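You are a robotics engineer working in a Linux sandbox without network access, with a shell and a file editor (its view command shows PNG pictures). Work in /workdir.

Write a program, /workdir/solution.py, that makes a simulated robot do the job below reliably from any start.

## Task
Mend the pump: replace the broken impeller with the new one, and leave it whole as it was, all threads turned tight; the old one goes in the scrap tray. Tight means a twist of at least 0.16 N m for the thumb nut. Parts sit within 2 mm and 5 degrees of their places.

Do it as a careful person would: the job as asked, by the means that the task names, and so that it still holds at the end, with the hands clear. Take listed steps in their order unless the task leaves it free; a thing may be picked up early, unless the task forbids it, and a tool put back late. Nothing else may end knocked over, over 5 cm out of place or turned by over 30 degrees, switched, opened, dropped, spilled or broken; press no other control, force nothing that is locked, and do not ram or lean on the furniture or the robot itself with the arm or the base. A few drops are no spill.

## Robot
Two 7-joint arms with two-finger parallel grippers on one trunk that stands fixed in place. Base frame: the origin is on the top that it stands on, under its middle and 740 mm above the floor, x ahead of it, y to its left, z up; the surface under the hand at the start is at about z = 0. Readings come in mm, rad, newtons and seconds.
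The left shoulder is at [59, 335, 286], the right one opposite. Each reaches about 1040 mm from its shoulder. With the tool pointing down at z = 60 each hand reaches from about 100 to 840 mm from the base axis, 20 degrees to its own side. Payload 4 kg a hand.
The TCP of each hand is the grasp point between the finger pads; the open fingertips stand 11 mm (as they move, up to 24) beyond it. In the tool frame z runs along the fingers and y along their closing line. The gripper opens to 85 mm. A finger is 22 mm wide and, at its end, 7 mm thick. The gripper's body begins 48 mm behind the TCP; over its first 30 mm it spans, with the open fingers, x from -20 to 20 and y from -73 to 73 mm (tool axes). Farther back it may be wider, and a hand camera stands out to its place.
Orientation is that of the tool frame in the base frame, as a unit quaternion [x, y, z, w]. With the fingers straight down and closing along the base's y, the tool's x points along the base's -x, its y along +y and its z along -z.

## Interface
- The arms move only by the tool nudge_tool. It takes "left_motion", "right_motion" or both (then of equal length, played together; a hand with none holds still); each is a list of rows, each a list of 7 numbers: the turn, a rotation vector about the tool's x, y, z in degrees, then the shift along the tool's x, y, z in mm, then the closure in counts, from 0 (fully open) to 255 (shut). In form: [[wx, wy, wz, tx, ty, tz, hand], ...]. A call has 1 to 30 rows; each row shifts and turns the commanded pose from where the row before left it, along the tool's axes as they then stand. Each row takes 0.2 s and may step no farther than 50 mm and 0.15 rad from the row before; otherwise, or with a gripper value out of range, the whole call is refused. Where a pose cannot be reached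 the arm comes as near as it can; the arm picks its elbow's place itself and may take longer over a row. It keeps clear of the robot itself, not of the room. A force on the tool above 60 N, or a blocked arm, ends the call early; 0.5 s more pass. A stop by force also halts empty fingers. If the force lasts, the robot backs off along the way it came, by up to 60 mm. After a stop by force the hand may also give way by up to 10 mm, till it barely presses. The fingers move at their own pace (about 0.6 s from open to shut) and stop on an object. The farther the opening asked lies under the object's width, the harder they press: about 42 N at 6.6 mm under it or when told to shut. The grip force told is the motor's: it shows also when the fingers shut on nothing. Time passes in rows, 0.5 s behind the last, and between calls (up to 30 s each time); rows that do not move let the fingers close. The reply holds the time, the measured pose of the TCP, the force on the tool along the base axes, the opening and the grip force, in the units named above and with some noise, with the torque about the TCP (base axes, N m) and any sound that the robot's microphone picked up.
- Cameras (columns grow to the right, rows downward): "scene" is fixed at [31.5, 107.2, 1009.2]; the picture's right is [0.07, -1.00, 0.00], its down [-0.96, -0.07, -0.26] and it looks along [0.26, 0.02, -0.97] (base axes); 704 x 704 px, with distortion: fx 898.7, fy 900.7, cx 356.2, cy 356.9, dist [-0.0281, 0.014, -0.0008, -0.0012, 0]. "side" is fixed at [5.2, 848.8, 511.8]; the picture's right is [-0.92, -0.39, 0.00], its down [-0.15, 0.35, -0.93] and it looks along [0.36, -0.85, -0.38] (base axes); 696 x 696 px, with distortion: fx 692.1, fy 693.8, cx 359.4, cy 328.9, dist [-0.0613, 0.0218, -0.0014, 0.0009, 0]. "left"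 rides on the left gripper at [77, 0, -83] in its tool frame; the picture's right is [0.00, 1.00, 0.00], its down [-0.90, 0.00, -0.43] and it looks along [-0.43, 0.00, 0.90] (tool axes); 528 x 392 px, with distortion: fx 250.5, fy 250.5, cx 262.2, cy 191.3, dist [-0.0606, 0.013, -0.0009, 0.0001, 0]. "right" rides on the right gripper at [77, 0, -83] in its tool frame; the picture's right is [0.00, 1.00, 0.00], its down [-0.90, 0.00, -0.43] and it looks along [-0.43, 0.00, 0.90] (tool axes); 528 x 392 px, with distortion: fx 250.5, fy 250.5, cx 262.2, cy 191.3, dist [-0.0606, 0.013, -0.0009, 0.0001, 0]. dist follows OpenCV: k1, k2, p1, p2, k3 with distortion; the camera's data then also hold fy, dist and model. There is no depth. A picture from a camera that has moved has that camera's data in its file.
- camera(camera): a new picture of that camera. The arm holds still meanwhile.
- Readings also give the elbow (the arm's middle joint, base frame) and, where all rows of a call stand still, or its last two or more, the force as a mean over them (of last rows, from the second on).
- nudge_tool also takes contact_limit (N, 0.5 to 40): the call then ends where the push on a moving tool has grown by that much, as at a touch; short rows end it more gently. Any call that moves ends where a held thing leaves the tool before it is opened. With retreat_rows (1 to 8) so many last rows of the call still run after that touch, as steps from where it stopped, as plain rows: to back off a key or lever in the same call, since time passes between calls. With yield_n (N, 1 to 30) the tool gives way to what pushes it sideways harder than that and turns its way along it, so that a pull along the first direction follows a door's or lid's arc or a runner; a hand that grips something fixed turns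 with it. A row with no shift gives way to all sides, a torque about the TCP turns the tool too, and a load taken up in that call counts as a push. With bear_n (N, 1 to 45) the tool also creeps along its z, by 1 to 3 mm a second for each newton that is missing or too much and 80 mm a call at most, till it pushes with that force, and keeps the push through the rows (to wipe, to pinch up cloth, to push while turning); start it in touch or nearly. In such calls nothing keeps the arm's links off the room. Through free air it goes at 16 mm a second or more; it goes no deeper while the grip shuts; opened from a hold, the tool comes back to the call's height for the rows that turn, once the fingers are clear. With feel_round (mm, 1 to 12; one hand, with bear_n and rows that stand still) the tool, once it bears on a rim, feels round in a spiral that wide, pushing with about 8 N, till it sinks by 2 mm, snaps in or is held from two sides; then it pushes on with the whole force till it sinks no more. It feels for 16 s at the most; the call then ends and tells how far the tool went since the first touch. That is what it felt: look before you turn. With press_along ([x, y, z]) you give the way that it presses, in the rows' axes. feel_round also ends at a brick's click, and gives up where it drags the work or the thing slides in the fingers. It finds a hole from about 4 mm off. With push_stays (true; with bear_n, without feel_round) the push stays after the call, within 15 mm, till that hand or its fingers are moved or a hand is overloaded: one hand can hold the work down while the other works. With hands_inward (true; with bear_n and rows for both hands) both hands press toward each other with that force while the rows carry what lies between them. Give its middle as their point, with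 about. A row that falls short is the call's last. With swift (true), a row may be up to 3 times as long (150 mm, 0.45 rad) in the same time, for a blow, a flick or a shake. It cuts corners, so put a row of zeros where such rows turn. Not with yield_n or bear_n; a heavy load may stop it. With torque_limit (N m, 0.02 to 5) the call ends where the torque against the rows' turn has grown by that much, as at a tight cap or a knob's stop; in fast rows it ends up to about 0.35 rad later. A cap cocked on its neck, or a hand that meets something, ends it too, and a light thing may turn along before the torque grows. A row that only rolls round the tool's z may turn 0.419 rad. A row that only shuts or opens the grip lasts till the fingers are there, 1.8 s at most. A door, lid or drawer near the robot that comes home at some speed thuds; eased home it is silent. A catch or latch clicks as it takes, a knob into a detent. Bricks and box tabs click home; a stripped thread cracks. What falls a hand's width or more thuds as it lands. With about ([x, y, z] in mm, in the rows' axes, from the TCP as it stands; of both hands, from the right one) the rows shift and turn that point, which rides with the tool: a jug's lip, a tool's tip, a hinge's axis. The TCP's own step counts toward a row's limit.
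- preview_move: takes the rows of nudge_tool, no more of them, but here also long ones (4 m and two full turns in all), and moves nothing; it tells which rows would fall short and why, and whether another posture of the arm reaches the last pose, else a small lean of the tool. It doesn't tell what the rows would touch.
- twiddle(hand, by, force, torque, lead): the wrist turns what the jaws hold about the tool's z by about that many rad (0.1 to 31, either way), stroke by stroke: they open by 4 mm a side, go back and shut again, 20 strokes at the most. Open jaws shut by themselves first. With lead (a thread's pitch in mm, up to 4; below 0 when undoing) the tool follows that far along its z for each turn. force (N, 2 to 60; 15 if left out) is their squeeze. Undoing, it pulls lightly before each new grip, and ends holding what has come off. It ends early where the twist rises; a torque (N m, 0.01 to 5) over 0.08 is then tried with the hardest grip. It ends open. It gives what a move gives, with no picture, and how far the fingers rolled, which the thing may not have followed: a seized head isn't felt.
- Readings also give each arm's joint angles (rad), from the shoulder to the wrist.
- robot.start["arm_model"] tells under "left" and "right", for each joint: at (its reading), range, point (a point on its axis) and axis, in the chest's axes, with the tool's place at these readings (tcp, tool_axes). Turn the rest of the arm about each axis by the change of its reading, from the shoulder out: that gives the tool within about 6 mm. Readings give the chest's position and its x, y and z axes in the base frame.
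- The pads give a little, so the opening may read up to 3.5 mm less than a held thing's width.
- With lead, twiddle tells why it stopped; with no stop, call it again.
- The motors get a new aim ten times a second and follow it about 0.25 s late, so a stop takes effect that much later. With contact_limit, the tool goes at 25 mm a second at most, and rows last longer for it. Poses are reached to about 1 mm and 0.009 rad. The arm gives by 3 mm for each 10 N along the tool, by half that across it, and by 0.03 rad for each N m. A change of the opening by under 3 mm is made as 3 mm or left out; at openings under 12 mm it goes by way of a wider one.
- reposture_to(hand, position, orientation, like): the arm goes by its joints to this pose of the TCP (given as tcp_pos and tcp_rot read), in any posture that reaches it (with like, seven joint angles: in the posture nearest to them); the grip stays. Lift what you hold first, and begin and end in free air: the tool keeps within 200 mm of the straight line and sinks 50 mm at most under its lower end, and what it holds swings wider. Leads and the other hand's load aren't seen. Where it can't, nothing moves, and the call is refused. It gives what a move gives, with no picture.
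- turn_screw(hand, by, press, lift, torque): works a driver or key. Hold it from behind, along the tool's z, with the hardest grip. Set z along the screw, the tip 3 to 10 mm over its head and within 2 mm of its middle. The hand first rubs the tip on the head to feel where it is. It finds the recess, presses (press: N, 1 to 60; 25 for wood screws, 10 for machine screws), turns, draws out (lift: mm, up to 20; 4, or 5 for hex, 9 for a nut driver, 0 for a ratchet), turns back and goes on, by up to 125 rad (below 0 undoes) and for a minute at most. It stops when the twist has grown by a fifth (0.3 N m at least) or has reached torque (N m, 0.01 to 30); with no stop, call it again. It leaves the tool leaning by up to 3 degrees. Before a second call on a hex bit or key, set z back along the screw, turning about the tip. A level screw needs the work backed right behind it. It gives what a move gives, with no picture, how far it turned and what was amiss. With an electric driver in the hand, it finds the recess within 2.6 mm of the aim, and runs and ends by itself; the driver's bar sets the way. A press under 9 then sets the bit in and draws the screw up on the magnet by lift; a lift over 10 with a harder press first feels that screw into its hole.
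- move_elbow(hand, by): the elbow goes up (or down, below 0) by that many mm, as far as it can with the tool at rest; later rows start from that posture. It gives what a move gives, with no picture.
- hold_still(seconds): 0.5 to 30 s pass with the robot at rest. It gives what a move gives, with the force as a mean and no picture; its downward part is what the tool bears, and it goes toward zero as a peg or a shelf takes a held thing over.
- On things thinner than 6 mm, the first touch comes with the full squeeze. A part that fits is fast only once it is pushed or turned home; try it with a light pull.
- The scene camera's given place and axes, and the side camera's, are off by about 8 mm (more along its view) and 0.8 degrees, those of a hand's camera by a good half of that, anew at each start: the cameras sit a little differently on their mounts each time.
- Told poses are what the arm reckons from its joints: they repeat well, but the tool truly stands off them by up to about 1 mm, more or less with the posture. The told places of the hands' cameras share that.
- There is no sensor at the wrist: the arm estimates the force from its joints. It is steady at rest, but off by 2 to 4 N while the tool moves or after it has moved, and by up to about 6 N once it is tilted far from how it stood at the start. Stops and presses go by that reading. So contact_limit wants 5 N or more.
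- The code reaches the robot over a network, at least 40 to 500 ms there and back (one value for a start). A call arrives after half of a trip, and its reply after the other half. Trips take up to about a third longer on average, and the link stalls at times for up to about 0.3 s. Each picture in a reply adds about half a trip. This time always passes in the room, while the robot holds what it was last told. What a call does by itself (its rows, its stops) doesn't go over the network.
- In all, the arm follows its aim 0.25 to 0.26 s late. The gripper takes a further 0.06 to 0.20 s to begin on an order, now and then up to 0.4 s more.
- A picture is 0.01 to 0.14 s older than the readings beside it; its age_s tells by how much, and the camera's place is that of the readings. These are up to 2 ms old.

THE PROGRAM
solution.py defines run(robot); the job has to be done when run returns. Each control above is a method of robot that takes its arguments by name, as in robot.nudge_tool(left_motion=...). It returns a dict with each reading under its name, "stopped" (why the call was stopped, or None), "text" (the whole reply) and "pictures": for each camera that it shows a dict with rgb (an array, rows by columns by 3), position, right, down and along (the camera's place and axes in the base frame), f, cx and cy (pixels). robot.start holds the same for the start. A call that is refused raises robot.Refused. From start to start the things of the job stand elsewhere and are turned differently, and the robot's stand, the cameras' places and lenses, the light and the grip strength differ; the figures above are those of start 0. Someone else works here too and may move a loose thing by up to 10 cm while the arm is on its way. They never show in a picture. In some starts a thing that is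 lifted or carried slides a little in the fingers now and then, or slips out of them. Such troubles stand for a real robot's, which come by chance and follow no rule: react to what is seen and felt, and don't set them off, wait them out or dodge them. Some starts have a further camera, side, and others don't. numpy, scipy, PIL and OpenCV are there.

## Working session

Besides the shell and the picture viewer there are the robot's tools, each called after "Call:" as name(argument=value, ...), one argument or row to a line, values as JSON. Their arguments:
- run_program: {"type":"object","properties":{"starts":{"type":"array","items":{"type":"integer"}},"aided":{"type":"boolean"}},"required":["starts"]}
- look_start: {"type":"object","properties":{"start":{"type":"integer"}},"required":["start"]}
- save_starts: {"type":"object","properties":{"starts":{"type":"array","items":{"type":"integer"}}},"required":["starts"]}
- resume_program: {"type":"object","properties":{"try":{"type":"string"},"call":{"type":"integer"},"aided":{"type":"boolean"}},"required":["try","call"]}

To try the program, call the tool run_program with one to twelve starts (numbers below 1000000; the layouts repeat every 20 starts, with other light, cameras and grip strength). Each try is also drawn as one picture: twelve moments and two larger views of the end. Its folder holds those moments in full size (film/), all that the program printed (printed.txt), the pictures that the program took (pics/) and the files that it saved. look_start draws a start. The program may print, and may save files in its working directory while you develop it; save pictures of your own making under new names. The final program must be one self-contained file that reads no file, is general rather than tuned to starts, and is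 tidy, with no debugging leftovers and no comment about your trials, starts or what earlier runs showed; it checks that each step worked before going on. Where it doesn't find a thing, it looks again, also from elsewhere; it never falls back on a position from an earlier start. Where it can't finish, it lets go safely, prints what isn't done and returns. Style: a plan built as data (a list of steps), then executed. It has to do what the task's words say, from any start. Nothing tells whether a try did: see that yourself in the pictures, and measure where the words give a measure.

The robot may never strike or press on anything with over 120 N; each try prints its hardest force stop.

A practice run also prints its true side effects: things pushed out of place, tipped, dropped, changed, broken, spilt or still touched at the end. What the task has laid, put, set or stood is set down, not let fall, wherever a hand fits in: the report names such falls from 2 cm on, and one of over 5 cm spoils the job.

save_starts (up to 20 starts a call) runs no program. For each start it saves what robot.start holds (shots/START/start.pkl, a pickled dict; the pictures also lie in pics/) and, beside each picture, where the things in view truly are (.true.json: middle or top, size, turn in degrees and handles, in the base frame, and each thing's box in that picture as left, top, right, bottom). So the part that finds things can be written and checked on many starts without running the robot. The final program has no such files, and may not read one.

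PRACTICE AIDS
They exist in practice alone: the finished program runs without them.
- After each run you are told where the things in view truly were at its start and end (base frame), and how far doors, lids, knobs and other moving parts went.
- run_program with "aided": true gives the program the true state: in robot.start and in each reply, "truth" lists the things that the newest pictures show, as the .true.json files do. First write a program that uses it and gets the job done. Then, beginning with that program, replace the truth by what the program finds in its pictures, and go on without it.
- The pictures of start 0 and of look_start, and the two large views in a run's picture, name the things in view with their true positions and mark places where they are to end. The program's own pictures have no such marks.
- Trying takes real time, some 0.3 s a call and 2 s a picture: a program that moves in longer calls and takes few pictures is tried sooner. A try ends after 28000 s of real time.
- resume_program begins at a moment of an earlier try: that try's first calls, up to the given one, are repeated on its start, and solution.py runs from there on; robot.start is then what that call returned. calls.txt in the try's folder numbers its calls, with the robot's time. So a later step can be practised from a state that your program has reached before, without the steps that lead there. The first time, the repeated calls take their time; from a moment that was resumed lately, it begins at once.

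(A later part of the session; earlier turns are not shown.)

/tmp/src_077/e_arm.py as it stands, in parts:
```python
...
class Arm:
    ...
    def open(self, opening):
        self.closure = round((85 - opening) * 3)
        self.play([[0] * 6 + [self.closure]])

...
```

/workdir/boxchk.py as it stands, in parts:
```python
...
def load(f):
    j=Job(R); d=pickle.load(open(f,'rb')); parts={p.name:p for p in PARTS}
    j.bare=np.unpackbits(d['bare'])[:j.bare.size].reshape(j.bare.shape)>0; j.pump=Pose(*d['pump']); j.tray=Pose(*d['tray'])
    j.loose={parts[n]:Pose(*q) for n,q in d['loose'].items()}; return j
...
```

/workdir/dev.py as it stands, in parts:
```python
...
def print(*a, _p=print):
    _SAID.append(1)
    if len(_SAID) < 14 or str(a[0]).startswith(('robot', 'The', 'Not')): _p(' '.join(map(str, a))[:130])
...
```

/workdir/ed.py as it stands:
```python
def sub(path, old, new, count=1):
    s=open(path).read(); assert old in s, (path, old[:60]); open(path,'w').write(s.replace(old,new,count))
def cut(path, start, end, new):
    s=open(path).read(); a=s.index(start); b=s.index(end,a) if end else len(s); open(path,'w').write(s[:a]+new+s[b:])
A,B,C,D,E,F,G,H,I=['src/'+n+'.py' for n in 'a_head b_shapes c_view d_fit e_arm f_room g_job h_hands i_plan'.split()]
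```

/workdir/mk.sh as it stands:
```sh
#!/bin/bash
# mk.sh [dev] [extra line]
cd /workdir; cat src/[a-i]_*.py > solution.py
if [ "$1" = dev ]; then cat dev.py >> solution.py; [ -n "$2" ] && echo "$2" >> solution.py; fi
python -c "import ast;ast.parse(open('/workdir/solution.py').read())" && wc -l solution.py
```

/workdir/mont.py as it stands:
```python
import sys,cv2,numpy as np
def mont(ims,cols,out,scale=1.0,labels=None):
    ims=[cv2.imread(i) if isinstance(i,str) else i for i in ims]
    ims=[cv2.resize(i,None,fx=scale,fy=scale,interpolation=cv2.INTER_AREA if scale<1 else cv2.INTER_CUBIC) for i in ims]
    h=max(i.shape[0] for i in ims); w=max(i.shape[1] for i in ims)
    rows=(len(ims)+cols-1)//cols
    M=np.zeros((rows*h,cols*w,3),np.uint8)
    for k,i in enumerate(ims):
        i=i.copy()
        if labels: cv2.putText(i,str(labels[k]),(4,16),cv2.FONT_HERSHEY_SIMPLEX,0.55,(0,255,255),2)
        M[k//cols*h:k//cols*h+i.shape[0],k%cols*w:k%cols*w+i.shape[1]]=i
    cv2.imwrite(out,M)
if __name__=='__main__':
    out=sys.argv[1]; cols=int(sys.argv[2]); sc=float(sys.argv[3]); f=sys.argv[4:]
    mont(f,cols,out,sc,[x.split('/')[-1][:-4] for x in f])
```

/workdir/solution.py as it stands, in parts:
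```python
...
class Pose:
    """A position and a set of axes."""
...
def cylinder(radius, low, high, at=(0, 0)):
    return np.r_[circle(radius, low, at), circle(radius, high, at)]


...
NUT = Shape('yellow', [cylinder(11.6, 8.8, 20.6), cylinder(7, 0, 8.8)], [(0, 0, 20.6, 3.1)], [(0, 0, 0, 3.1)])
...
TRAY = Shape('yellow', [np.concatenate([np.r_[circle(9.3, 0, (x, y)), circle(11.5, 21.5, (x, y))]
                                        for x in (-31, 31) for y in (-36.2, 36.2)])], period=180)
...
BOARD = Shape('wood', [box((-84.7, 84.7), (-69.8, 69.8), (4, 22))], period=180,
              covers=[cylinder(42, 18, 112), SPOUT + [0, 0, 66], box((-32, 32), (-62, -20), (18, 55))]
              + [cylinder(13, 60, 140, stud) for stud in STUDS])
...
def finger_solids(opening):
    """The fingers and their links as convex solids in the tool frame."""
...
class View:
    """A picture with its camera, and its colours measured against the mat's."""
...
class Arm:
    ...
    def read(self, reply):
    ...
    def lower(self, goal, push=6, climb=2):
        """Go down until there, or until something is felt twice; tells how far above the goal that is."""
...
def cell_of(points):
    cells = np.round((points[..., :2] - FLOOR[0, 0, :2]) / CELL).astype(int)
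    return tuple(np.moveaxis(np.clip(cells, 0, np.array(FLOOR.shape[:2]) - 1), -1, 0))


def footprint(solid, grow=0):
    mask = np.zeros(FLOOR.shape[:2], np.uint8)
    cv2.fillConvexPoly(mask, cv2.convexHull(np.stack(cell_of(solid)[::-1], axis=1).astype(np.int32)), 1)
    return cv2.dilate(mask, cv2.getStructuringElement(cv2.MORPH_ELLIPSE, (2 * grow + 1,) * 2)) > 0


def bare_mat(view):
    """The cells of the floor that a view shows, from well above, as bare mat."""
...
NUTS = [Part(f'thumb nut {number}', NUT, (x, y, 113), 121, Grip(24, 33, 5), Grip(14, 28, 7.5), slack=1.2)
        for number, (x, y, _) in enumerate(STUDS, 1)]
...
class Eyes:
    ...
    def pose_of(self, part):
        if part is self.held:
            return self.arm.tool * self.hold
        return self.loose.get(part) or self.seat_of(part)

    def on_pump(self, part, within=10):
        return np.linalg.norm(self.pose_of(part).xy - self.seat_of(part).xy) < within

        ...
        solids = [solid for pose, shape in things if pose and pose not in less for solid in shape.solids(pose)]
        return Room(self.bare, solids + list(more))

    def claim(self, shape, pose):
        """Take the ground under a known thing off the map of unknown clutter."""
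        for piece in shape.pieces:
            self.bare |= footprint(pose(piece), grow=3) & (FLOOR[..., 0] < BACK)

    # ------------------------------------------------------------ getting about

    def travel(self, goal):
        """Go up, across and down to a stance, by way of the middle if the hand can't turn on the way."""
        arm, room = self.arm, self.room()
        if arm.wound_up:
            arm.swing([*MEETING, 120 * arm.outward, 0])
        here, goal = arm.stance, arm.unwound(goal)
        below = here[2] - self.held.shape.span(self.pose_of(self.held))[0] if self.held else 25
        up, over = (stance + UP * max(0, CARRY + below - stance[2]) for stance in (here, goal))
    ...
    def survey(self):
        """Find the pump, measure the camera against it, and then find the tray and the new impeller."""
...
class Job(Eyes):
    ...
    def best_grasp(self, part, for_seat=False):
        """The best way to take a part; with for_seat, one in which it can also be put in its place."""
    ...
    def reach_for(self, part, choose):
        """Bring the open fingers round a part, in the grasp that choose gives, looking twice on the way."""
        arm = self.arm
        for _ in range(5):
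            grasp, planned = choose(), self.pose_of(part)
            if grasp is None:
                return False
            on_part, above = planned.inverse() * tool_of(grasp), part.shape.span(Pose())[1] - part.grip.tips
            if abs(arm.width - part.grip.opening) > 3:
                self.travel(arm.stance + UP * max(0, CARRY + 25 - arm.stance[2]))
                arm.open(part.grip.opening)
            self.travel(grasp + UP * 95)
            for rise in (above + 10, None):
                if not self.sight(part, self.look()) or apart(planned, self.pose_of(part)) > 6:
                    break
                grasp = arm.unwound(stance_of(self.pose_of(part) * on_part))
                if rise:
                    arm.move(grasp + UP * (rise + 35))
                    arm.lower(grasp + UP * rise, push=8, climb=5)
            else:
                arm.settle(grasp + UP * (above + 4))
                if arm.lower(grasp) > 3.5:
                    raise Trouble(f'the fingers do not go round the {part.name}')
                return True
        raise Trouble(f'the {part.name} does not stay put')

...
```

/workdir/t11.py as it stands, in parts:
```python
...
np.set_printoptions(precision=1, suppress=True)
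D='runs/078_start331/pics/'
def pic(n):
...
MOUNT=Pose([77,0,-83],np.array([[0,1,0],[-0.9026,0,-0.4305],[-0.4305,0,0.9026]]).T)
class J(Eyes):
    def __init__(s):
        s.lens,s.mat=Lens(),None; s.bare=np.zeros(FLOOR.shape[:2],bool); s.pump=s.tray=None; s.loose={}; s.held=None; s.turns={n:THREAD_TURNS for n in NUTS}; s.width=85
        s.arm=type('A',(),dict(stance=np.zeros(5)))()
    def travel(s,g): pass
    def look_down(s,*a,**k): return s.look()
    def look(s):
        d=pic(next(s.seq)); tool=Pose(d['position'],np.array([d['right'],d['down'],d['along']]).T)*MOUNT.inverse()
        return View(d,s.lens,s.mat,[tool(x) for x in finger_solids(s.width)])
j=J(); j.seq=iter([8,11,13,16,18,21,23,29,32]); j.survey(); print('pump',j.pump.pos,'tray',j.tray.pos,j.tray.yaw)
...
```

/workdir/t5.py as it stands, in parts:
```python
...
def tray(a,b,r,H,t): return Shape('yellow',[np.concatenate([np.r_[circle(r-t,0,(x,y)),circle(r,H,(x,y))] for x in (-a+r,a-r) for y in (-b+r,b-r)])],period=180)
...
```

Call:
run_program(
  starts=[331,334,343,344,345,346,347,348,349,350,351,352],
)

```text
start 331: the program ran to its end; ended at 2184 s after 1064 calls; force stops 0; side effects: none; picture: runs/079_start331/film.png
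truly, at the start (base frame, mm): pump motor middle [367.0, -189.0, 61.0], turned -90.0 degrees; new impeller middle [116.0, -210.0, 8.0], turned -139.0 degrees; coin trap middle [367.0, -189.0, 86.0], turned -90.0 degrees; pump housing middle [367.0, -206.0, 97.0], turned -90.0 degrees; clamp ring middle [367.0, -178.0, 116.0], turned -90.0 degrees; lock cap middle [367.0, -189.0, 94.0], turned -90.0 degrees; thumb nut middle [411.0, -215.0, 123.0], turned -90.0 degrees; thumb nut middle [367.0, -138.0, 123.0], turned -90.0 degrees; thumb nut middle [323.0, -215.0, 123.0], turned -90.0 degrees; broken impeller middle [367.0, -189.0, 79.0], turned -90.0 degrees; scrap tray top [146.0, -77.0, 4.0], turned -138.0 degrees; pointer post middle [450.0, -580.0, 30.0], turned 0.0 degrees; wheel stand middle [531.0, -460.0, 50.0], turned 0.0 degrees; pointer nut middle [580.0, -580.0, 10.0], turned 0.0 degrees; pump leaflet middle [589.0, 90.0, 133.0], turned -90.0 degrees; pointer middle [325.0, -580.0, 5.0], turned 6.0 degrees
truly, at the end (base frame, mm): pump motor middle [371.0, -188.0, 61.0], turned -91.0 degrees; new impeller middle [371.0, -187.0, 79.0], turned -90.0 degrees; coin trap middle [371.0, -188.0, 86.0], turned -90.0 degrees; pump housing middle [371.0, -204.0, 96.0], turned -90.0 degrees; clamp ring middle [371.0, -176.0, 116.0], turned -91.0 degrees; lock cap middle [371.0, -188.0, 94.0], turned -91.0 degrees; thumb nut middle [415.0, -214.0, 123.0], turned 62.0 degrees; thumb nut middle [372.0, -137.0, 123.0], turned 87.0 degrees; thumb nut middle [327.0, -213.0, 123.0], turned 81.0 degrees; broken impeller middle [144.0, -77.0, 12.0], turned -15.0 degrees; scrap tray top [146.0, -77.0, 4.0], turned -138.0 degrees; scrap tray middle [146.0, -77.0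, 11.0], turned -138.0 degrees; small tier middle [310.0, 145.0, 12.0], turned -90.0 degrees; switch knob middle [220.0, 165.0, 9.0], turned -20.0 degrees; crown middle [415.0, 140.0, 9.0], turned -90.0 degrees; fountain base middle [338.0, 440.0, 40.0], turned -90.0 degrees
Could not put on the clamp ring: the clamp ring does not go in
The pump is mended.

start 334: the program ran to its end; ended at 1867 s after 815 calls; force stops 0; side effects: none; picture: runs/079_start334/film.png
truly, at the start (base frame, mm): pump motor middle [187.0, -25.0, 61.0], turned -89.0 degrees; new impeller middle [388.0, -111.0, 8.0], turned 61.0 degrees; pump housing middle [187.0, -42.0, 97.0], turned -89.0 degrees; clamp ring middle [187.0, -14.0, 116.0], turned -89.0 degrees; lock cap middle [187.0, -25.0, 94.0], turned -89.0 degrees; thumb nut middle [232.0, -50.0, 123.0], turned -89.0 degrees; thumb nut middle [186.0, 25.0, 123.0], turned -89.0 degrees; thumb nut middle [143.0, -52.0, 123.0], turned -89.0 degrees; broken impeller middle [187.0, -25.0, 79.0], turned -89.0 degrees; scrap tray top [352.0, 125.0, 4.0], turned -61.0 degrees; pump leaflet middle [589.0, 190.0, 133.0], turned -90.0 degrees; crown middle [415.0, 240.0, 9.0], turned -90.0 degrees; scrap tray middle [352.0, 125.0, 11.0], turned -61.0 degrees; small tier middle [310.0, 245.0, 12.0], turned -90.0 degrees; wheel disc middle [290.0, -345.0, 16.0], turned 14.0 degrees; large tier middle [400.0, 360.0, 13.0], turned -90.0 degrees
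truly, at the end (base frame, mm): pump motor middle [186.0, -23.0, 61.0], turned -88.0 degrees; new impeller middle [186.0, -23.0, 79.0], turned 31.0 degrees; pump housing middle [187.0, -40.0, 96.0], turned -88.0 degrees; clamp ring middle [185.0, -12.0, 116.0], turned -88.0 degrees; lock cap middle [186.0, -23.0, 94.0], turned -88.0 degrees; thumb nut middle [231.0, -47.0, 123.0], turned 58.0 degrees; thumb nut middle [184.0, 28.0, 123.0], turned 88.0 degrees; thumb nut middle [143.0, -50.0, 123.0], turned 82.0 degrees; broken impeller middle [351.0, 126.0, 12.0], turned -120.0 degrees; scrap tray top [352.0, 125.0, 4.0], turned -61.0 degrees; scrap tray middle [352.0, 125.0, 11.0], turned -61.0 degrees; fountain base middle [338.0, 540.0, 40.0], turned -90.0 degrees; medium tier middle [253.0, 370.0, 13.0], turned -90.0 degrees; small tier middle [310.0, 245.0, 12.0], turned -90.0 degrees; auger middle [230.0, 690.0, 79.0], turned -70.0 degrees; large tier middle [400.0, 360.0, 13.0], turned -90.0 degrees
The pump is mended.

start 343: the program ran to its end; ended at 2102 s after 851 calls; force stops 0; side effects: none; picture: runs/079_start343/film.png
truly, at the start (base frame, mm): pump motor middle [274.0, -107.0, 61.0], turned -84.0 degrees; new impeller middle [425.0, -210.0, 8.0], turned 3.0 degrees; coin trap middle [274.0, -107.0, 86.0], turned -84.0 degrees; pump housing middle [276.0, -123.0, 97.0], turned -84.0 degrees; clamp ring middle [273.0, -95.0, 116.0], turned -84.0 degrees; lock cap middle [274.0, -107.0, 94.0], turned -84.0 degrees; thumb nut middle [321.0, -127.0, 123.0], turned -84.0 degrees; thumb nut middle [269.0, -56.0, 123.0], turned -84.0 degrees; thumb nut middle [233.0, -136.0, 123.0], turned -84.0 degrees; broken impeller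 middle [274.0, -107.0, 79.0], turned -84.0 degrees; scrap tray top [227.0, 66.0, 4.0], turned -83.0 degrees; pump leaflet middle [589.0, 140.0, 133.0], turned -90.0 degrees; pointer post middle [450.0, -530.0, 30.0], turned 0.0 degrees; pointer nut middle [580.0, -530.0, 10.0], turned 0.0 degrees; wheel stand middle [531.0, -410.0, 50.0], turned 0.0 degrees; prize wheel leaflet middle [675.0, -186.0, 133.0], turned 0.0 degrees
truly, at the end (base frame, mm): pump motor middle [276.0, -109.0, 61.0], turned -83.0 degrees; new impeller middle [276.0, -109.0, 79.0], turned -84.0 degrees; coin trap middle [277.0, -110.0, 86.0], turned -83.0 degrees; pump housing middle [279.0, -125.0, 96.0], turned -84.0 degrees; clamp ring middle [276.0, -98.0, 116.0], turned -83.0 degrees; lock cap middle [276.0, -109.0, 94.0], turned -83.0 degrees; thumb nut middle [323.0, -129.0, 123.0], turned 71.0 degrees; thumb nut middle [270.0, -58.0, 123.0], turned 74.0 degrees; thumb nut middle [236.0, -140.0, 123.0], turned 86.0 degrees; broken impeller middle [227.0, 66.0, 12.0], turned -105.0 degrees; scrap tray top [227.0, 66.0, 4.0], turned -83.0 degrees; scrap tray middle [227.0, 66.0, 11.0], turned -83.0 degrees; small tier middle [310.0, 195.0, 12.0], turned -90.0 degrees; fountain base middle [337.0, 490.0, 40.0], turned -90.0 degrees; switch knob middle [220.0, 215.0, 9.0], turned -20.0 degrees; auger middle [230.0, 640.0, 79.0], turned -70.0 degrees
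The pump is mended.

start 344: the program ran to its end; ended at 1201 s after 598 calls; force stops 0; side effects: none; picture: runs/079_start344/film.png
truly, at the start (base frame, mm): pump motor middle [202.0, -82.0, 61.0], turned -121.0 degrees; new impeller middle [361.0, -226.0, 8.0], turned -19.0 degrees; pump housing middle [193.0, -96.0, 97.0], turned -121.0 degrees; clamp ring middle [208.0, -72.0, 116.0], turned -121.0 degrees; lock cap middle [202.0, -82.0, 94.0], turned -121.0 degrees; thumb nut middle [226.0, -127.0, 123.0], turned -121.0 degrees; thumb nut middle [228.0, -38.0, 123.0], turned -121.0 degrees; thumb nut middle [151.0, -81.0, 123.0], turned -121.0 degrees; broken impeller middle [202.0, -82.0, 79.0], turned -121.0 degrees; scrap tray top [191.0, 122.0, 4.0], turned -85.0 degrees; pump leaflet middle [589.0, 140.0, 133.0], turned -90.0 degrees; pointer post middle [450.0, -530.0, 30.0], turned 0.0 degrees; wheel stand middle [531.0, -410.0, 50.0], turned 0.0 degrees; pointer nut middle [580.0, -530.0, 10.0], turned 0.0 degrees; prize wheel leaflet middle [675.0, -186.0, 133.0], turned 0.0 degrees; pointer middle [325.0, -530.0, 5.0], turned 6.0 degrees
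truly, at the end (base frame, mm): pump motor middle [203.0, -82.0, 61.0], turned -121.0 degrees; new impeller middle [202.0, -82.0, 79.0], turned -2.0 degrees; coin trap middle [203.0, -82.0, 86.0], turned -121.0 degrees; pump housing middle [194.0, -96.0, 97.0], turned -121.0 degrees; clamp ring middle [208.0, -73.0, 117.0], turned -122.0 degrees; lock cap middle [203.0, -82.0, 94.0], turned -121.0 degrees; thumb nut middle [330.0, -120.0, 11.0], turned -11.0 degrees; thumb nut middle [302.0, -5.0, 11.0], turned -10.0 degrees; thumb nut middle [340.0, -9.0, 11.0], turned -11.0 degrees; broken impeller middle [190.0, 122.0, 12.0], turned -90.0 degrees; scrap tray top [191.0, 122.0, 4.0], turned -85.0 degrees; fountain base middle [337.0, 490.0, 40.0], turned -90.0 degrees; medium tier middle [253.0, 320.0, 13.0], turned -90.0 degrees; prize wheel leaflet middle [675.0, -186.0, 133.0], turned 0.0 degrees; large tier middle [400.0, 310.0, 13.0], turned -90.0 degrees
Could not screw on thumb nut 3: the fingers do not go round the thumb nut 3
Could not screw on thumb nut 3: the fingers do not go round the thumb nut 3
Could not screw on thumb nut 3: the fingers do not go round the thumb nut 3
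Could not screw on thumb nut 3: the fingers do not go round the thumb nut 3
Not done: screw on thumb nut 3; screw on thumb nut 2; screw on thumb nut 1; tighten thumb nut 1; tighten thumb nut 2; tighten thumb nut 3; tighten thumb nut 1 once more; tighten thumb nut 2 once more; tighten thumb nut 3 once more; slide the pump back to where it stood; see that thumb nut 1 sits in its place; see that thumb nut 2 sits in its place; see that thumb nut 3 sits in its place; see that the broken impeller is in the tray; take the hand away

start 345: the program ran to its end; ended at 1754 s after 809 calls; force stops 0; side effects: none; picture: runs/079_start345/film.png
truly, at the start (base frame, mm): pump motor middle [205.0, -52.0, 61.0], turned -125.0 degrees; new impeller middle [364.0, 153.0, 8.0], turned 129.0 degrees; coin trap middle [205.0, -52.0, 86.0], turned -125.0 degrees; pump housing middle [195.0, -66.0, 97.0], turned -125.0 degrees; clamp ring middle [211.0, -43.0, 116.0], turned -125.0 degrees; lock cap middle [205.0, -52.0, 94.0], turned -125.0 degrees; thumb nut middle [226.0, -99.0, 123.0], turned -125.0 degrees; thumb nut middle [234.0, -11.0, 123.0], turned -125.0 degrees; thumb nut middle [154.0, -47.0, 123.0], turned -125.0 degrees; broken impeller middle [205.0, -52.0, 79.0], turned -125.0 degrees; scrap tray top [242.0, 147.0, 4.0], turned -17.0 degrees; wheel stand middle [531.0, -310.0, 50.0], turned 0.0 degrees; pointer post middle [450.0, -430.0, 30.0], turned 0.0 degrees; prize wheel leaflet middle [675.0, -87.0, 133.0], turned 0.0 degrees; wheel disc middle [290.0, -295.0, 16.0], turned 14.0 degrees; pointer nut middle [580.0, -430.0, 10.0], turned 0.0 degrees
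truly, at the end (base frame, mm): pump motor middle [206.0, -53.0, 61.0], turned -126.0 degrees; new impeller middle [206.0, -54.0, 79.0], turned 114.0 degrees; coin trap middle [206.0, -53.0, 86.0], turned -123.0 degrees; pump housing middle [196.0, -66.0, 96.0], turned -126.0 degrees; clamp ring middle [213.0, -44.0, 116.0], turned -126.0 degrees; lock cap middle [206.0, -53.0, 94.0], turned -127.0 degrees; thumb nut middle [227.0, -100.0, 123.0], turned 13.0 degrees; thumb nut middle [236.0, -12.0, 123.0], turned 45.0 degrees; thumb nut middle [156.0, -48.0, 123.0], turned 55.0 degrees; broken impeller middle [242.0, 148.0, 12.0], turned -76.0 degrees; scrap tray top [242.0, 147.0, 4.0], turned -17.0 degrees; scrap tray middle [242.0, 147.0, 11.0], turned -17.0 degrees; medium tier middle [253.0, 420.0, 13.0], turned -90.0 degrees; wheel disc middle [290.0, -295.0, 16.0], turned 14.0 degrees; large tier middle [400.0, 410.0, 13.0], turned -90.0 degrees; fountain base middle [338.0, 590.0, 40.0], turned -90.0 degrees
The pump is mended.

start 346: the program ran to its end; ended at 1928 s after 856 calls; force stops 0; side effects: none; picture: runs/079_start346/film.png
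truly, at the start (base frame, mm): pump motor middle [171.0, -6.0, 61.0], turned -119.0 degrees; new impeller middle [312.0, -221.0, 8.0], turned 69.0 degrees; pump housing middle [162.0, -20.0, 97.0], turned -119.0 degrees; clamp ring middle [176.0, 4.0, 116.0], turned -119.0 degrees; lock cap middle [171.0, -6.0, 94.0], turned -119.0 degrees; thumb nut middle [196.0, -50.0, 123.0], turned -119.0 degrees; thumb nut middle [196.0, 39.0, 123.0], turned -119.0 degrees; thumb nut middle [120.0, -6.0, 123.0], turned -119.0 degrees; broken impeller middle [171.0, -6.0, 79.0], turned -119.0 degrees; scrap tray top [351.0, 55.0, 4.0], turned 81.0 degrees; pump leaflet middle [589.0, 140.0, 133.0], turned -90.0 degrees; crown middle [415.0, 190.0, 9.0], turned -90.0 degrees; large tier middle [400.0, 310.0, 13.0], turned -90.0 degrees; small tier middle [310.0, 195.0, 12.0], turned -90.0 degrees; scrap tray middle [351.0, 55.0, 11.0], turned 81.0 degrees; prize wheel leaflet middle [675.0, -186.0, 133.0], turned 0.0 degrees
truly, at the end (base frame, mm): pump motor middle [169.0, -6.0, 61.0], turned -119.0 degrees; new impeller middle [169.0, -6.0, 79.0], turned 120.0 degrees; coin trap middle [169.0, -6.0, 86.0], turned -119.0 degrees; pump housing middle [161.0, -20.0, 96.0], turned -119.0 degrees; clamp ring middle [175.0, 5.0, 116.0], turned -119.0 degrees; lock cap middle [169.0, -6.0, 94.0], turned -120.0 degrees; thumb nut middle [195.0, -50.0, 123.0], turned 54.0 degrees; thumb nut middle [194.0, 39.0, 123.0], turned 52.0 degrees; thumb nut middle [118.0, -6.0, 123.0], turned 37.0 degrees; broken impeller middle [351.0, 55.0, 12.0], turned -120.0 degrees; scrap tray top [351.0, 55.0, 4.0], turned 81.0 degrees; scrap tray middle [351.0, 55.0, 11.0], turned 81.0 degrees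; small tier middle [310.0, 195.0, 12.0], turned -90.0 degrees; fountain base middle [337.0, 490.0, 40.0], turned -90.0 degrees; auger middle [230.0, 640.0, 79.0], turned -70.0 degrees; switch knob middle [220.0, 215.0, 9.0], turned -20.0 degrees
Could not screw on thumb nut 3: thumb nut 3 has not run down
The pump is mended.

start 347: the program ran to its end; ended at 1729 s after 861 calls; force stops 0; side effects: none; picture: runs/079_start347/film.png
truly, at the start (base frame, mm): pump motor middle [187.0, -55.0, 61.0], turned -85.0 degrees; new impeller middle [264.0, -204.0, 8.0], turned 101.0 degrees; coin trap middle [187.0, -55.0, 86.0], turned -85.0 degrees; pump housing middle [189.0, -72.0, 97.0], turned -85.0 degrees; clamp ring middle [186.0, -44.0, 116.0], turned -85.0 degrees; lock cap middle [187.0, -55.0, 94.0], turned -85.0 degrees; thumb nut middle [234.0, -77.0, 123.0], turned -85.0 degrees; thumb nut middle [183.0, -5.0, 123.0], turned -85.0 degrees; thumb nut middle [146.0, -85.0, 123.0], turned -85.0 degrees; broken impeller middle [187.0, -55.0, 79.0], turned -85.0 degrees; scrap tray top [345.0, 28.0, 4.0], turned -90.0 degrees; pump leaflet middle [589.0, 140.0, 133.0], turned -90.0 degrees; crown middle [415.0, 190.0, 9.0], turned -90.0 degrees; scrap tray middle [345.0, 28.0, 11.0], turned -90.0 degrees; small tier middle [310.0, 195.0, 12.0], turned -90.0 degrees; wheel disc middle [290.0, -395.0, 16.0], turned 14.0 degrees
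truly, at the end (base frame, mm): pump motor middle [188.0, -55.0, 61.0], turned -84.0 degrees; new impeller middle [188.0, -55.0, 79.0], turned 155.0 degrees; pump housing middle [189.0, -71.0, 96.0], turned -85.0 degrees; clamp ring middle [187.0, -42.0, 116.0], turned -85.0 degrees; lock cap middle [188.0, -55.0, 94.0], turned -84.0 degrees; thumb nut middle [234.0, -76.0, 123.0], turned 61.0 degrees; thumb nut middle [183.0, -4.0, 123.0], turned 94.0 degrees; thumb nut middle [146.0, -84.0, 123.0], turned 86.0 degrees; broken impeller middle [345.0, 30.0, 12.0], turned -119.0 degrees; scrap tray top [345.0, 28.0, 4.0], turned -90.0 degrees; scrap tray middle [345.0, 28.0, 11.0], turned -90.0 degrees; small tier middle [310.0, 195.0, 12.0], turned -90.0 degrees; fountain base middle [337.0, 490.0, 40.0], turned -90.0 degrees; switch knob middle [220.0, 215.0, 9.0], turned -20.0 degrees; crown middle [415.0, 190.0, 9.0], turned -90.0 degrees; medium tier middle [253.0, 320.0, 13.0], turned -90.0 degrees
The pump is mended.

start 348: the program ran to its end; ended at 1693 s after 809 calls; force stops 0; side effects: none; picture: runs/079_start348/film.png
truly, at the start (base frame, mm): pump motor middle [227.0, -105.0, 61.0], turned -99.0 degrees; new impeller middle [385.0, -158.0, 8.0], turned -17.0 degrees; pump housing middle [224.0, -122.0, 97.0], turned -99.0 degrees; clamp ring middle [228.0, -94.0, 116.0], turned -99.0 degrees; lock cap middle [227.0, -105.0, 94.0], turned -99.0 degrees; thumb nut middle [266.0, -137.0, 123.0], turned -99.0 degrees; thumb nut middle [235.0, -55.0, 123.0], turned -99.0 degrees; thumb nut middle [179.0, -124.0, 123.0], turned -99.0 degrees; broken impeller middle [227.0, -105.0, 79.0], turned -99.0 degrees; scrap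 tray top [268.0, 78.0, 4.0], turned -96.0 degrees; pump leaflet middle [589.0, 140.0, 133.0], turned -90.0 degrees; prize wheel leaflet middle [675.0, -186.0, 133.0], turned 0.0 degrees; pointer post middle [450.0, -530.0, 30.0], turned 0.0 degrees; crown middle [415.0, 190.0, 9.0], turned -90.0 degrees; wheel stand middle [531.0, -410.0, 50.0], turned 0.0 degrees; pointer middle [325.0, -530.0, 5.0], turned 6.0 degrees
truly, at the end (base frame, mm): pump motor middle [225.0, -105.0, 61.0], turned -100.0 degrees; new impeller middle [225.0, -104.0, 79.0], turned -41.0 degrees; pump housing middle [222.0, -120.0, 96.0], turned -100.0 degrees; clamp ring middle [227.0, -93.0, 116.0], turned -100.0 degrees; lock cap middle [225.0, -105.0, 94.0], turned -99.0 degrees; thumb nut middle [264.0, -137.0, 123.0], turned 45.0 degrees; thumb nut middle [234.0, -54.0, 123.0], turned 69.0 degrees; thumb nut middle [177.0, -122.0, 123.0], turned 79.0 degrees; broken impeller middle [267.0, 79.0, 12.0], turned -107.0 degrees; scrap tray top [268.0, 78.0, 4.0], turned -96.0 degrees; scrap tray middle [268.0, 78.0, 11.0], turned -96.0 degrees; small tier middle [310.0, 195.0, 12.0], turned -90.0 degrees; fountain base middle [337.0, 490.0, 40.0], turned -90.0 degrees; switch knob middle [220.0, 215.0, 9.0], turned -20.0 degrees; auger middle [230.0, 640.0, 79.0], turned -70.0 degrees; crown middle [415.0, 190.0, 9.0], turned -90.0 degrees
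The pump is mended.

start 349: the program ran to its end; ended at 1845 s after 836 calls; force stops 0; side effects: none; picture: runs/079_start349/film.png
truly, at the start (base frame, mm): pump motor middle [245.0, 5.0, 61.0], turned -93.0 degrees; new impeller middle [281.0, -181.0, 8.0], turned -164.0 degrees; pump housing middle [244.0, -11.0, 97.0], turned -93.0 degrees; clamp ring middle [246.0, 17.0, 116.0], turned -93.0 degrees; lock cap middle [245.0, 5.0, 94.0], turned -93.0 degrees; thumb nut middle [287.0, -23.0, 123.0], turned -93.0 degrees; thumb nut middle [248.0, 56.0, 123.0], turned -93.0 degrees; thumb nut middle [199.0, -18.0, 123.0], turned -93.0 degrees; broken impeller middle [245.0, 5.0, 79.0], turned -93.0 degrees; scrap tray top [182.0, 157.0, 4.0], turned -96.0 degrees; pump leaflet middle [589.0, 190.0, 133.0], turned -90.0 degrees; crown middle [415.0, 240.0, 9.0], turned -90.0 degrees; prize wheel leaflet middle [675.0, -136.0, 133.0], turned 0.0 degrees; small tier middle [310.0, 245.0, 12.0], turned -90.0 degrees; large tier middle [400.0, 360.0, 13.0], turned -90.0 degrees; wheel stand middle [531.0, -360.0, 50.0], turned 0.0 degrees
truly, at the end (base frame, mm): pump motor middle [244.0, 5.0, 61.0], turned -94.0 degrees; new impeller middle [243.0, 5.0, 79.0], turned -154.0 degrees; pump housing middle [242.0, -11.0, 96.0], turned -94.0 degrees; clamp ring middle [244.0, 17.0, 116.0], turned -94.0 degrees; lock cap middle [244.0, 5.0, 94.0], turned -94.0 degrees; thumb nut middle [286.0, -24.0, 123.0], turned 60.0 degrees; thumb nut middle [247.0, 56.0, 123.0], turned 79.0 degrees; thumb nut middle [198.0, -17.0, 123.0], turned 77.0 degrees; broken impeller middle [181.0, 156.0, 12.0], turned -105.0 degrees; scrap tray top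 [182.0, 157.0, 4.0], turned -96.0 degrees; scrap tray middle [182.0, 157.0, 11.0], turned -96.0 degrees; fountain base middle [337.0, 540.0, 40.0], turned -90.0 degrees; medium tier middle [253.0, 370.0, 13.0], turned -90.0 degrees; small tier middle [310.0, 245.0, 12.0], turned -90.0 degrees; large tier middle [400.0, 360.0, 13.0], turned -90.0 degrees; switch knob middle [220.0, 265.0, 9.0], turned -20.0 degrees
The pump is mended.

start 350: the program ran to its end; ended at 1900 s after 850 calls; force stops 0; side effects: none; picture: runs/079_start350/film.png
truly, at the start (base frame, mm): pump motor middle [282.0, -60.0, 61.0], turned -78.0 degrees; new impeller middle [142.0, -152.0, 8.0], turned 59.0 degrees; coin trap middle [282.0, -60.0, 86.0], turned -78.0 degrees; pump housing middle [285.0, -76.0, 97.0], turned -78.0 degrees; clamp ring middle [279.0, -49.0, 116.0], turned -78.0 degrees; lock cap middle [282.0, -60.0, 94.0], turned -78.0 degrees; thumb nut middle [330.0, -76.0, 123.0], turned -78.0 degrees; thumb nut middle [271.0, -10.0, 123.0], turned -78.0 degrees; thumb nut middle [244.0, -94.0, 123.0], turned -78.0 degrees; broken impeller middle [282.0, -60.0, 79.0], turned -78.0 degrees; scrap tray top [255.0, 100.0, 4.0], turned -90.0 degrees; wheel stand middle [531.0, -410.0, 50.0], turned 0.0 degrees; pump leaflet middle [589.0, 140.0, 133.0], turned -90.0 degrees; pointer post middle [450.0, -530.0, 30.0], turned 0.0 degrees; crown middle [415.0, 190.0, 9.0], turned -90.0 degrees; scrap tray middle [255.0, 100.0, 11.0], turned -90.0 degrees
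truly, at the end (base frame, mm): pump motor middle [281.0, -59.0, 61.0], turned -77.0 degrees; new impeller middle [281.0, -58.0, 79.0], turned 44.0 degrees; coin trap middle [281.0, -58.0, 86.0], turned -77.0 degrees; pump housing middle [285.0, -74.0, 96.0], turned -77.0 degrees; clamp ring middle [279.0, -47.0, 116.0], turned -77.0 degrees; lock cap middle [281.0, -59.0, 94.0], turned -77.0 degrees; thumb nut middle [330.0, -73.0, 123.0], turned 76.0 degrees; thumb nut middle [270.0, -9.0, 123.0], turned 99.0 degrees; thumb nut middle [244.0, -93.0, 123.0], turned 89.0 degrees; broken impeller middle [255.0, 100.0, 12.0], turned -105.0 degrees; scrap tray top [255.0, 100.0, 4.0], turned -90.0 degrees; scrap tray middle [255.0, 100.0, 11.0], turned -90.0 degrees; small tier middle [310.0, 195.0, 12.0], turned -90.0 degrees; fountain base middle [337.0, 490.0, 40.0], turned -90.0 degrees; switch knob middle [220.0, 215.0, 9.0], turned -20.0 degrees; auger middle [230.0, 640.0, 79.0], turned -70.0 degrees
The pump is mended.

start 351: the program ran to its end; ended at 2220 s after 928 calls; force stops 0; side effects: none; picture: runs/079_start351/film.png
truly, at the start (base frame, mm): pump motor middle [367.0, -189.0, 61.0], turned -90.0 degrees; new impeller middle [116.0, -210.0, 8.0], turned -139.0 degrees; coin trap middle [367.0, -189.0, 86.0], turned -90.0 degrees; pump housing middle [367.0, -206.0, 97.0], turned -90.0 degrees; clamp ring middle [367.0, -178.0, 116.0], turned -90.0 degrees; lock cap middle [367.0, -189.0, 94.0], turned -90.0 degrees; thumb nut middle [411.0, -215.0, 123.0], turned -90.0 degrees; thumb nut middle [367.0, -138.0, 123.0], turned -90.0 degrees; thumb nut middle [323.0, -215.0, 123.0], turned -90.0 degrees; broken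 impeller middle [367.0, -189.0, 79.0], turned -90.0 degrees; scrap tray top [146.0, -77.0, 4.0], turned -138.0 degrees; pointer post middle [450.0, -580.0, 30.0], turned 0.0 degrees; wheel disc middle [290.0, -445.0, 16.0], turned 14.0 degrees; wheel stand middle [531.0, -460.0, 50.0], turned 0.0 degrees; pointer middle [325.0, -580.0, 5.0], turned 6.0 degrees; peg block middle [325.0, -647.0, 11.0], turned 0.0 degrees
truly, at the end (base frame, mm): pump motor middle [375.0, -190.0, 61.0], turned -91.0 degrees; new impeller middle [374.0, -190.0, 79.0], turned -90.0 degrees; coin trap middle [375.0, -190.0, 86.0], turned -91.0 degrees; pump housing middle [374.0, -207.0, 96.0], turned -91.0 degrees; clamp ring middle [375.0, -179.0, 116.0], turned -91.0 degrees; lock cap middle [375.0, -190.0, 94.0], turned -91.0 degrees; thumb nut middle [418.0, -216.0, 123.0], turned 68.0 degrees; thumb nut middle [375.0, -139.0, 123.0], turned 84.0 degrees; thumb nut middle [330.0, -214.0, 123.0], turned 75.0 degrees; broken impeller middle [144.0, -78.0, 12.0], turned -15.0 degrees; scrap tray top [146.0, -77.0, 4.0], turned -138.0 degrees; scrap tray middle [146.0, -77.0, 11.0], turned -138.0 degrees; small tier middle [310.0, 145.0, 12.0], turned -90.0 degrees; switch knob middle [220.0, 165.0, 9.0], turned -20.0 degrees; crown middle [415.0, 140.0, 9.0], turned -90.0 degrees; fountain base middle [338.0, 440.0, 40.0], turned -90.0 degrees
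The pump is mended.

start 352: the program ran to its end; ended at 1785 s after 854 calls; force stops 0; side effects: none; picture: runs/079_start352/film.png
truly, at the start (base frame, mm): pump motor middle [364.0, -69.0, 61.0], turned -91.0 degrees; new impeller middle [182.0, -3.0, 8.0], turned 6.0 degrees; coin trap middle [364.0, -69.0, 86.0], turned -91.0 degrees; pump housing middle [364.0, -85.0, 97.0], turned -91.0 degrees; clamp ring middle [364.0, -57.0, 116.0], turned -91.0 degrees; lock cap middle [364.0, -69.0, 94.0], turned -91.0 degrees; thumb nut middle [408.0, -95.0, 123.0], turned -91.0 degrees; thumb nut middle [364.0, -18.0, 123.0], turned -91.0 degrees; thumb nut middle [319.0, -94.0, 123.0], turned -91.0 degrees; broken impeller middle [364.0, -69.0, 79.0], turned -91.0 degrees; scrap tray top [193.0, 115.0, 4.0], turned -107.0 degrees; pump leaflet middle [589.0, 140.0, 133.0], turned -90.0 degrees; crown middle [415.0, 190.0, 9.0], turned -90.0 degrees; small tier middle [310.0, 195.0, 12.0], turned -90.0 degrees; large tier middle [400.0, 310.0, 13.0], turned -90.0 degrees; wheel disc middle [290.0, -395.0, 16.0], turned 14.0 degrees
truly, at the end (base frame, mm): pump motor middle [364.0, -70.0, 61.0], turned -89.0 degrees; new impeller middle [364.0, -69.0, 79.0], turned -30.0 degrees; coin trap middle [364.0, -69.0, 86.0], turned -89.0 degrees; pump housing middle [364.0, -85.0, 96.0], turned -89.0 degrees; clamp ring middle [363.0, -57.0, 116.0], turned -89.0 degrees; lock cap middle [364.0, -70.0, 94.0], turned -89.0 degrees; thumb nut middle [408.0, -95.0, 123.0], turned -41.0 degrees; thumb nut middle [363.0, -19.0, 123.0], turned 62.0 degrees; thumb nut middle [320.0, -96.0, 124.0], turned 175.0 degrees; broken impeller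 middle [192.0, 116.0, 12.0], turned -120.0 degrees; scrap tray top [193.0, 115.0, 4.0], turned -107.0 degrees; scrap tray middle [193.0, 115.0, 11.0], turned -107.0 degrees; small tier middle [310.0, 195.0, 12.0], turned -90.0 degrees; fountain base middle [338.0, 490.0, 40.0], turned -90.0 degrees; switch knob middle [220.0, 215.0, 9.0], turned -20.0 degrees; crown middle [415.0, 190.0, 9.0], turned -90.0 degrees
The pump is mended.
```

```bash
cd /workdir; f=$(ls runs/079_start344/pics/*_right.png | awk -F/ '{n=$NF+0; print n, $0}' | sort -n | cut -d' ' -f2 | tail -21); python mont.py v/a.png 5 0.6 $(echo $f | tr ' ' '\n' | tail -15); for x in $(echo $f | tr ' ' '\n' | tail -15); do python -c "
import json,sys;d=json.load(open('${x%.png}.json'));print('$(basename $x)',d['position'],d['right'],d['along'])"; done; sed -n '522,560p' runs/079_start344/calls.txt | tr '\n' ';'
```

```text
604_right.png [274.1, 29.1, 192.8] [0.4986, 0.8668, -0.002] [0.3749, -0.2177, -0.9011]
606_right.png [390.5, 48.6, 193.0] [0.7654, -0.6437, -0.0035] [-0.2774, -0.325, -0.9041]
608_right.png [390.9, -68.5, 192.3] [-0.7649, -0.6442, -0.0004] [-0.2762, 0.3284, -0.9032]
610_right.png [323.2, 65.9, 207.2] [0.9714, 0.2375, 0.0038] [0.1056, -0.418, -0.9023]
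613_right.png [322.5, 64.7, 137.2] [0.9694, 0.2459, 0.0002] [0.1066, -0.4196, -0.9014]
621_right.png [191.6, 198.4, 309.8] [1.0, -0.001, -0.0007] [-0.0011, -0.4269, -0.9042]
623_right.png [275.0, 29.3, 192.4] [0.5004, 0.8658, 0.0024] [0.3743, -0.2138, -0.9023]
626_right.png [390.4, 49.5, 192.5] [0.7684, -0.64, -0.0003] [-0.2762, -0.3312, -0.9022]
628_right.png [390.4, -68.0, 193.4] [-0.7666, -0.6421, -0.0006] [-0.2741, 0.328, -0.904]
630_right.png [322.3, 65.0, 206.6] [0.9709, 0.2398, 0.003] [0.1058, -0.4172, -0.9026]
633_right.png [322.8, 65.3, 136.9] [0.9709, 0.2391, -0.0003] [0.1029, -0.4189, -0.9022]
644_right.png [191.5, 199.8, 309.8] [1.0, -0.0007, -0.0051] [-0.0049, -0.4291, -0.9032]
646_right.png [274.3, 28.1, 193.5] [0.4999, 0.8661, 0.0015] [0.3759, -0.2154, -0.9013]
648_right.png [390.0, 49.0, 193.1] [0.7657, -0.6432, -0.0016] [-0.2766, -0.3271, -0.9036]
650_right.png [390.0, -67.2, 192.9] [-0.7651, -0.6439, 0.0043] [-0.2776, 0.3239, -0.9044]
522 1016.0 s nudge_tool;523 1018.6 s nudge_tool;524 1020.2 s reposture_to;525 1024.0 s nudge_tool;526 1024.1 s camera;527 1027.9 s nudge_tool;528 1028.1 s camera;529 1033.5 s nudge_tool;530 1033.7 s camera;531 1039.1 s nudge_tool;532 1039.3 s camera;533 1048.4 s nudge_tool;534 1048.5 s camera;535 1049.9 s nudge_tool;536 1052.1 s nudge_tool;537 1052.3 s camera;538 1053.5 s nudge_tool;539 1054.3 s nudge_tool;540 1055.1 s nudge_tool;541 1056.1 s nudge_tool;542 1058.8 s nudge_tool;543 1060.1 s nudge_tool;544 1064.3 s nudge_tool;545 1067.0 s nudge_tool;546 1068.7 s reposture_to;547 1072.5 s nudge_tool;548 1072.6 s camera;549 1076.4 s nudge_tool;550 1076.5 s camera;551 1082.0 s nudge_tool;552 1082.1 s camera;553 1087.6 s nudge_tool;554 1087.8 s camera;555 1096.9 s nudge_tool;556 1097.1 s camera;557 1098.5 s nudge_tool;558 1100.5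 s nudge_tool;559 1100.6 s camera;560 1101.8 s nudge_tool;
```

View /workdir/v/a.png

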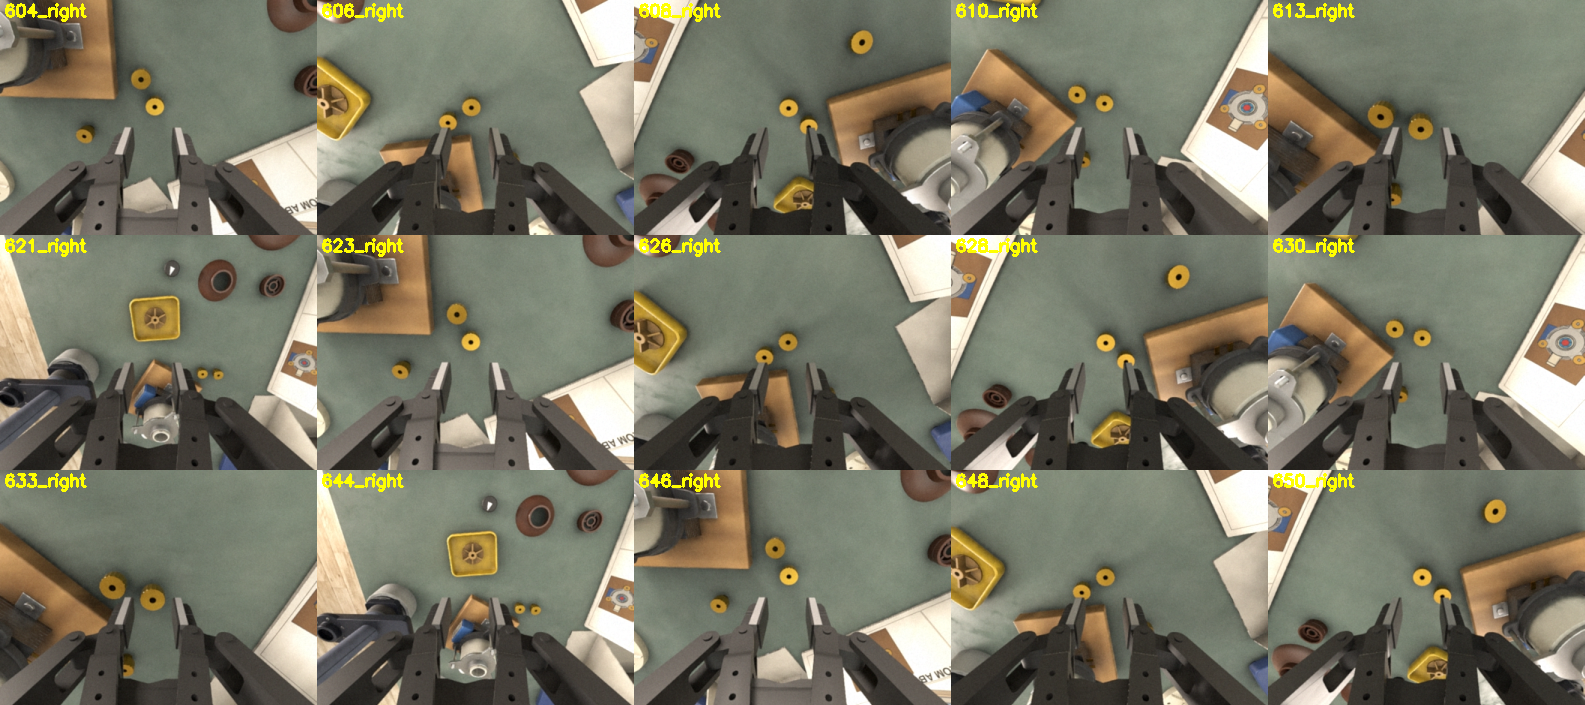

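View /workdir/runs/079_start344/pics/633_right.png

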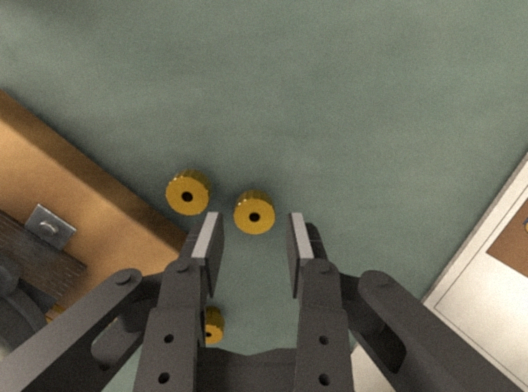

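```bash
cd /workdir; rm -rf /tmp/src_079; cp -r src /tmp/src_079; python - <<'E'
from ed import *
sub(G, '''    # ------------------------------------------------------------ getting about
''', '''    def doubt_ground(self, part):
        """Take the mat round a part as cluttered till it is seen bare again: something may have been put there."""
        pose = self.pose_of(part)
        self.bare &= ~footprint(pose(cylinder(65, 0, 0)))
        for thing in ((part.shape, pose), (BOARD, self.pump), (TRAY, self.tray)):
            self.claim(*thing)

    # ------------------------------------------------------------ getting about
''')
sub(H, '''                if arm.lower(grasp) > 3.5:
''', '''                if arm.lower(grasp) > 3.5:
                    if not self.on_pump(part):
                        self.doubt_ground(part)
''')
E
./mk.sh && python -m py_compile solution.py && awk 'length>120' solution.py
python - <<'E'
import pickle, glob
src=open('t11.py').read().split("j=J();")[0].replace('078_start331','079_start344').replace('class J(Eyes)','class J(Job)').replace("        return View(d,s.lens,s.mat,[tool(x) for x in finger_solids(s.width)])","        v=View(d,s.lens,s.mat,[tool(x) for x in finger_solids(s.width)])\n        if s.pump: s.bare|=bare_mat(v)\n        return v")
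exec(src)
ns=sorted(int(os.path.basename(f).split('_')[0]) for f in glob.glob(D+'*_right.png'))[1:]
j=J(); j.seq=iter(ns); j.survey(); print(j.pump.pos,j.tray.pos)
start=pickle.load(open(sorted(glob.glob('shots/*/start.pkl'))[0],'rb'))
j.arm=j.right=Arm(type('R',(),dict(start=start))(),'right'); j.loose={}; j.width=33
j.seq=iter([604,606,608]); [j.look() for _ in range(3)]
n=NUTS[2]; j.loose[n]=Pose([340,-9,0]); j.turns[n]=0; j.claim(NUT,j.loose[n]); j.bare|=footprint(cylinder(60,0,0,(320,-5)))
print('before',j.best_grasp(n,True))
j.doubt_ground(n); j.seq=iter([621,623,626,628]); [j.look() for _ in range(4)]
print('after',j.best_grasp(n,True),j.best_grasp(n))
c=cell_of(np.array([340,-9.])); print('\n'.join(''.join('.' if b else '#' for b in r) for r in j.bare[c[0]-28:c[0]+28:2,c[1]-28:c[1]+28]))
E
```

```text
1762 solution.py
[202.  -82.4   0. ] [190.1 121.8   0. ]
before [340.   -9.   28.4 -90.    0. ]
after [ 340.    -9.    28.4 -180.     0. ] [ 340.    -9.    28.4 -180.     0. ]
........................................................
........................................................
........................................................
........................................................
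.............................#..........................
...........................#####........................
..........................#######.......................
..........................#######.......................
...........................#####........................
........................................................
........................................................
........................................................
........................................................
........................................................
........................................................
........................................................
........................................................
........................................................
........................................................
........................................................
........................................................
........................................................
........................................................
........................................................
........................................................
........................................................
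........................................................
........................................................
```

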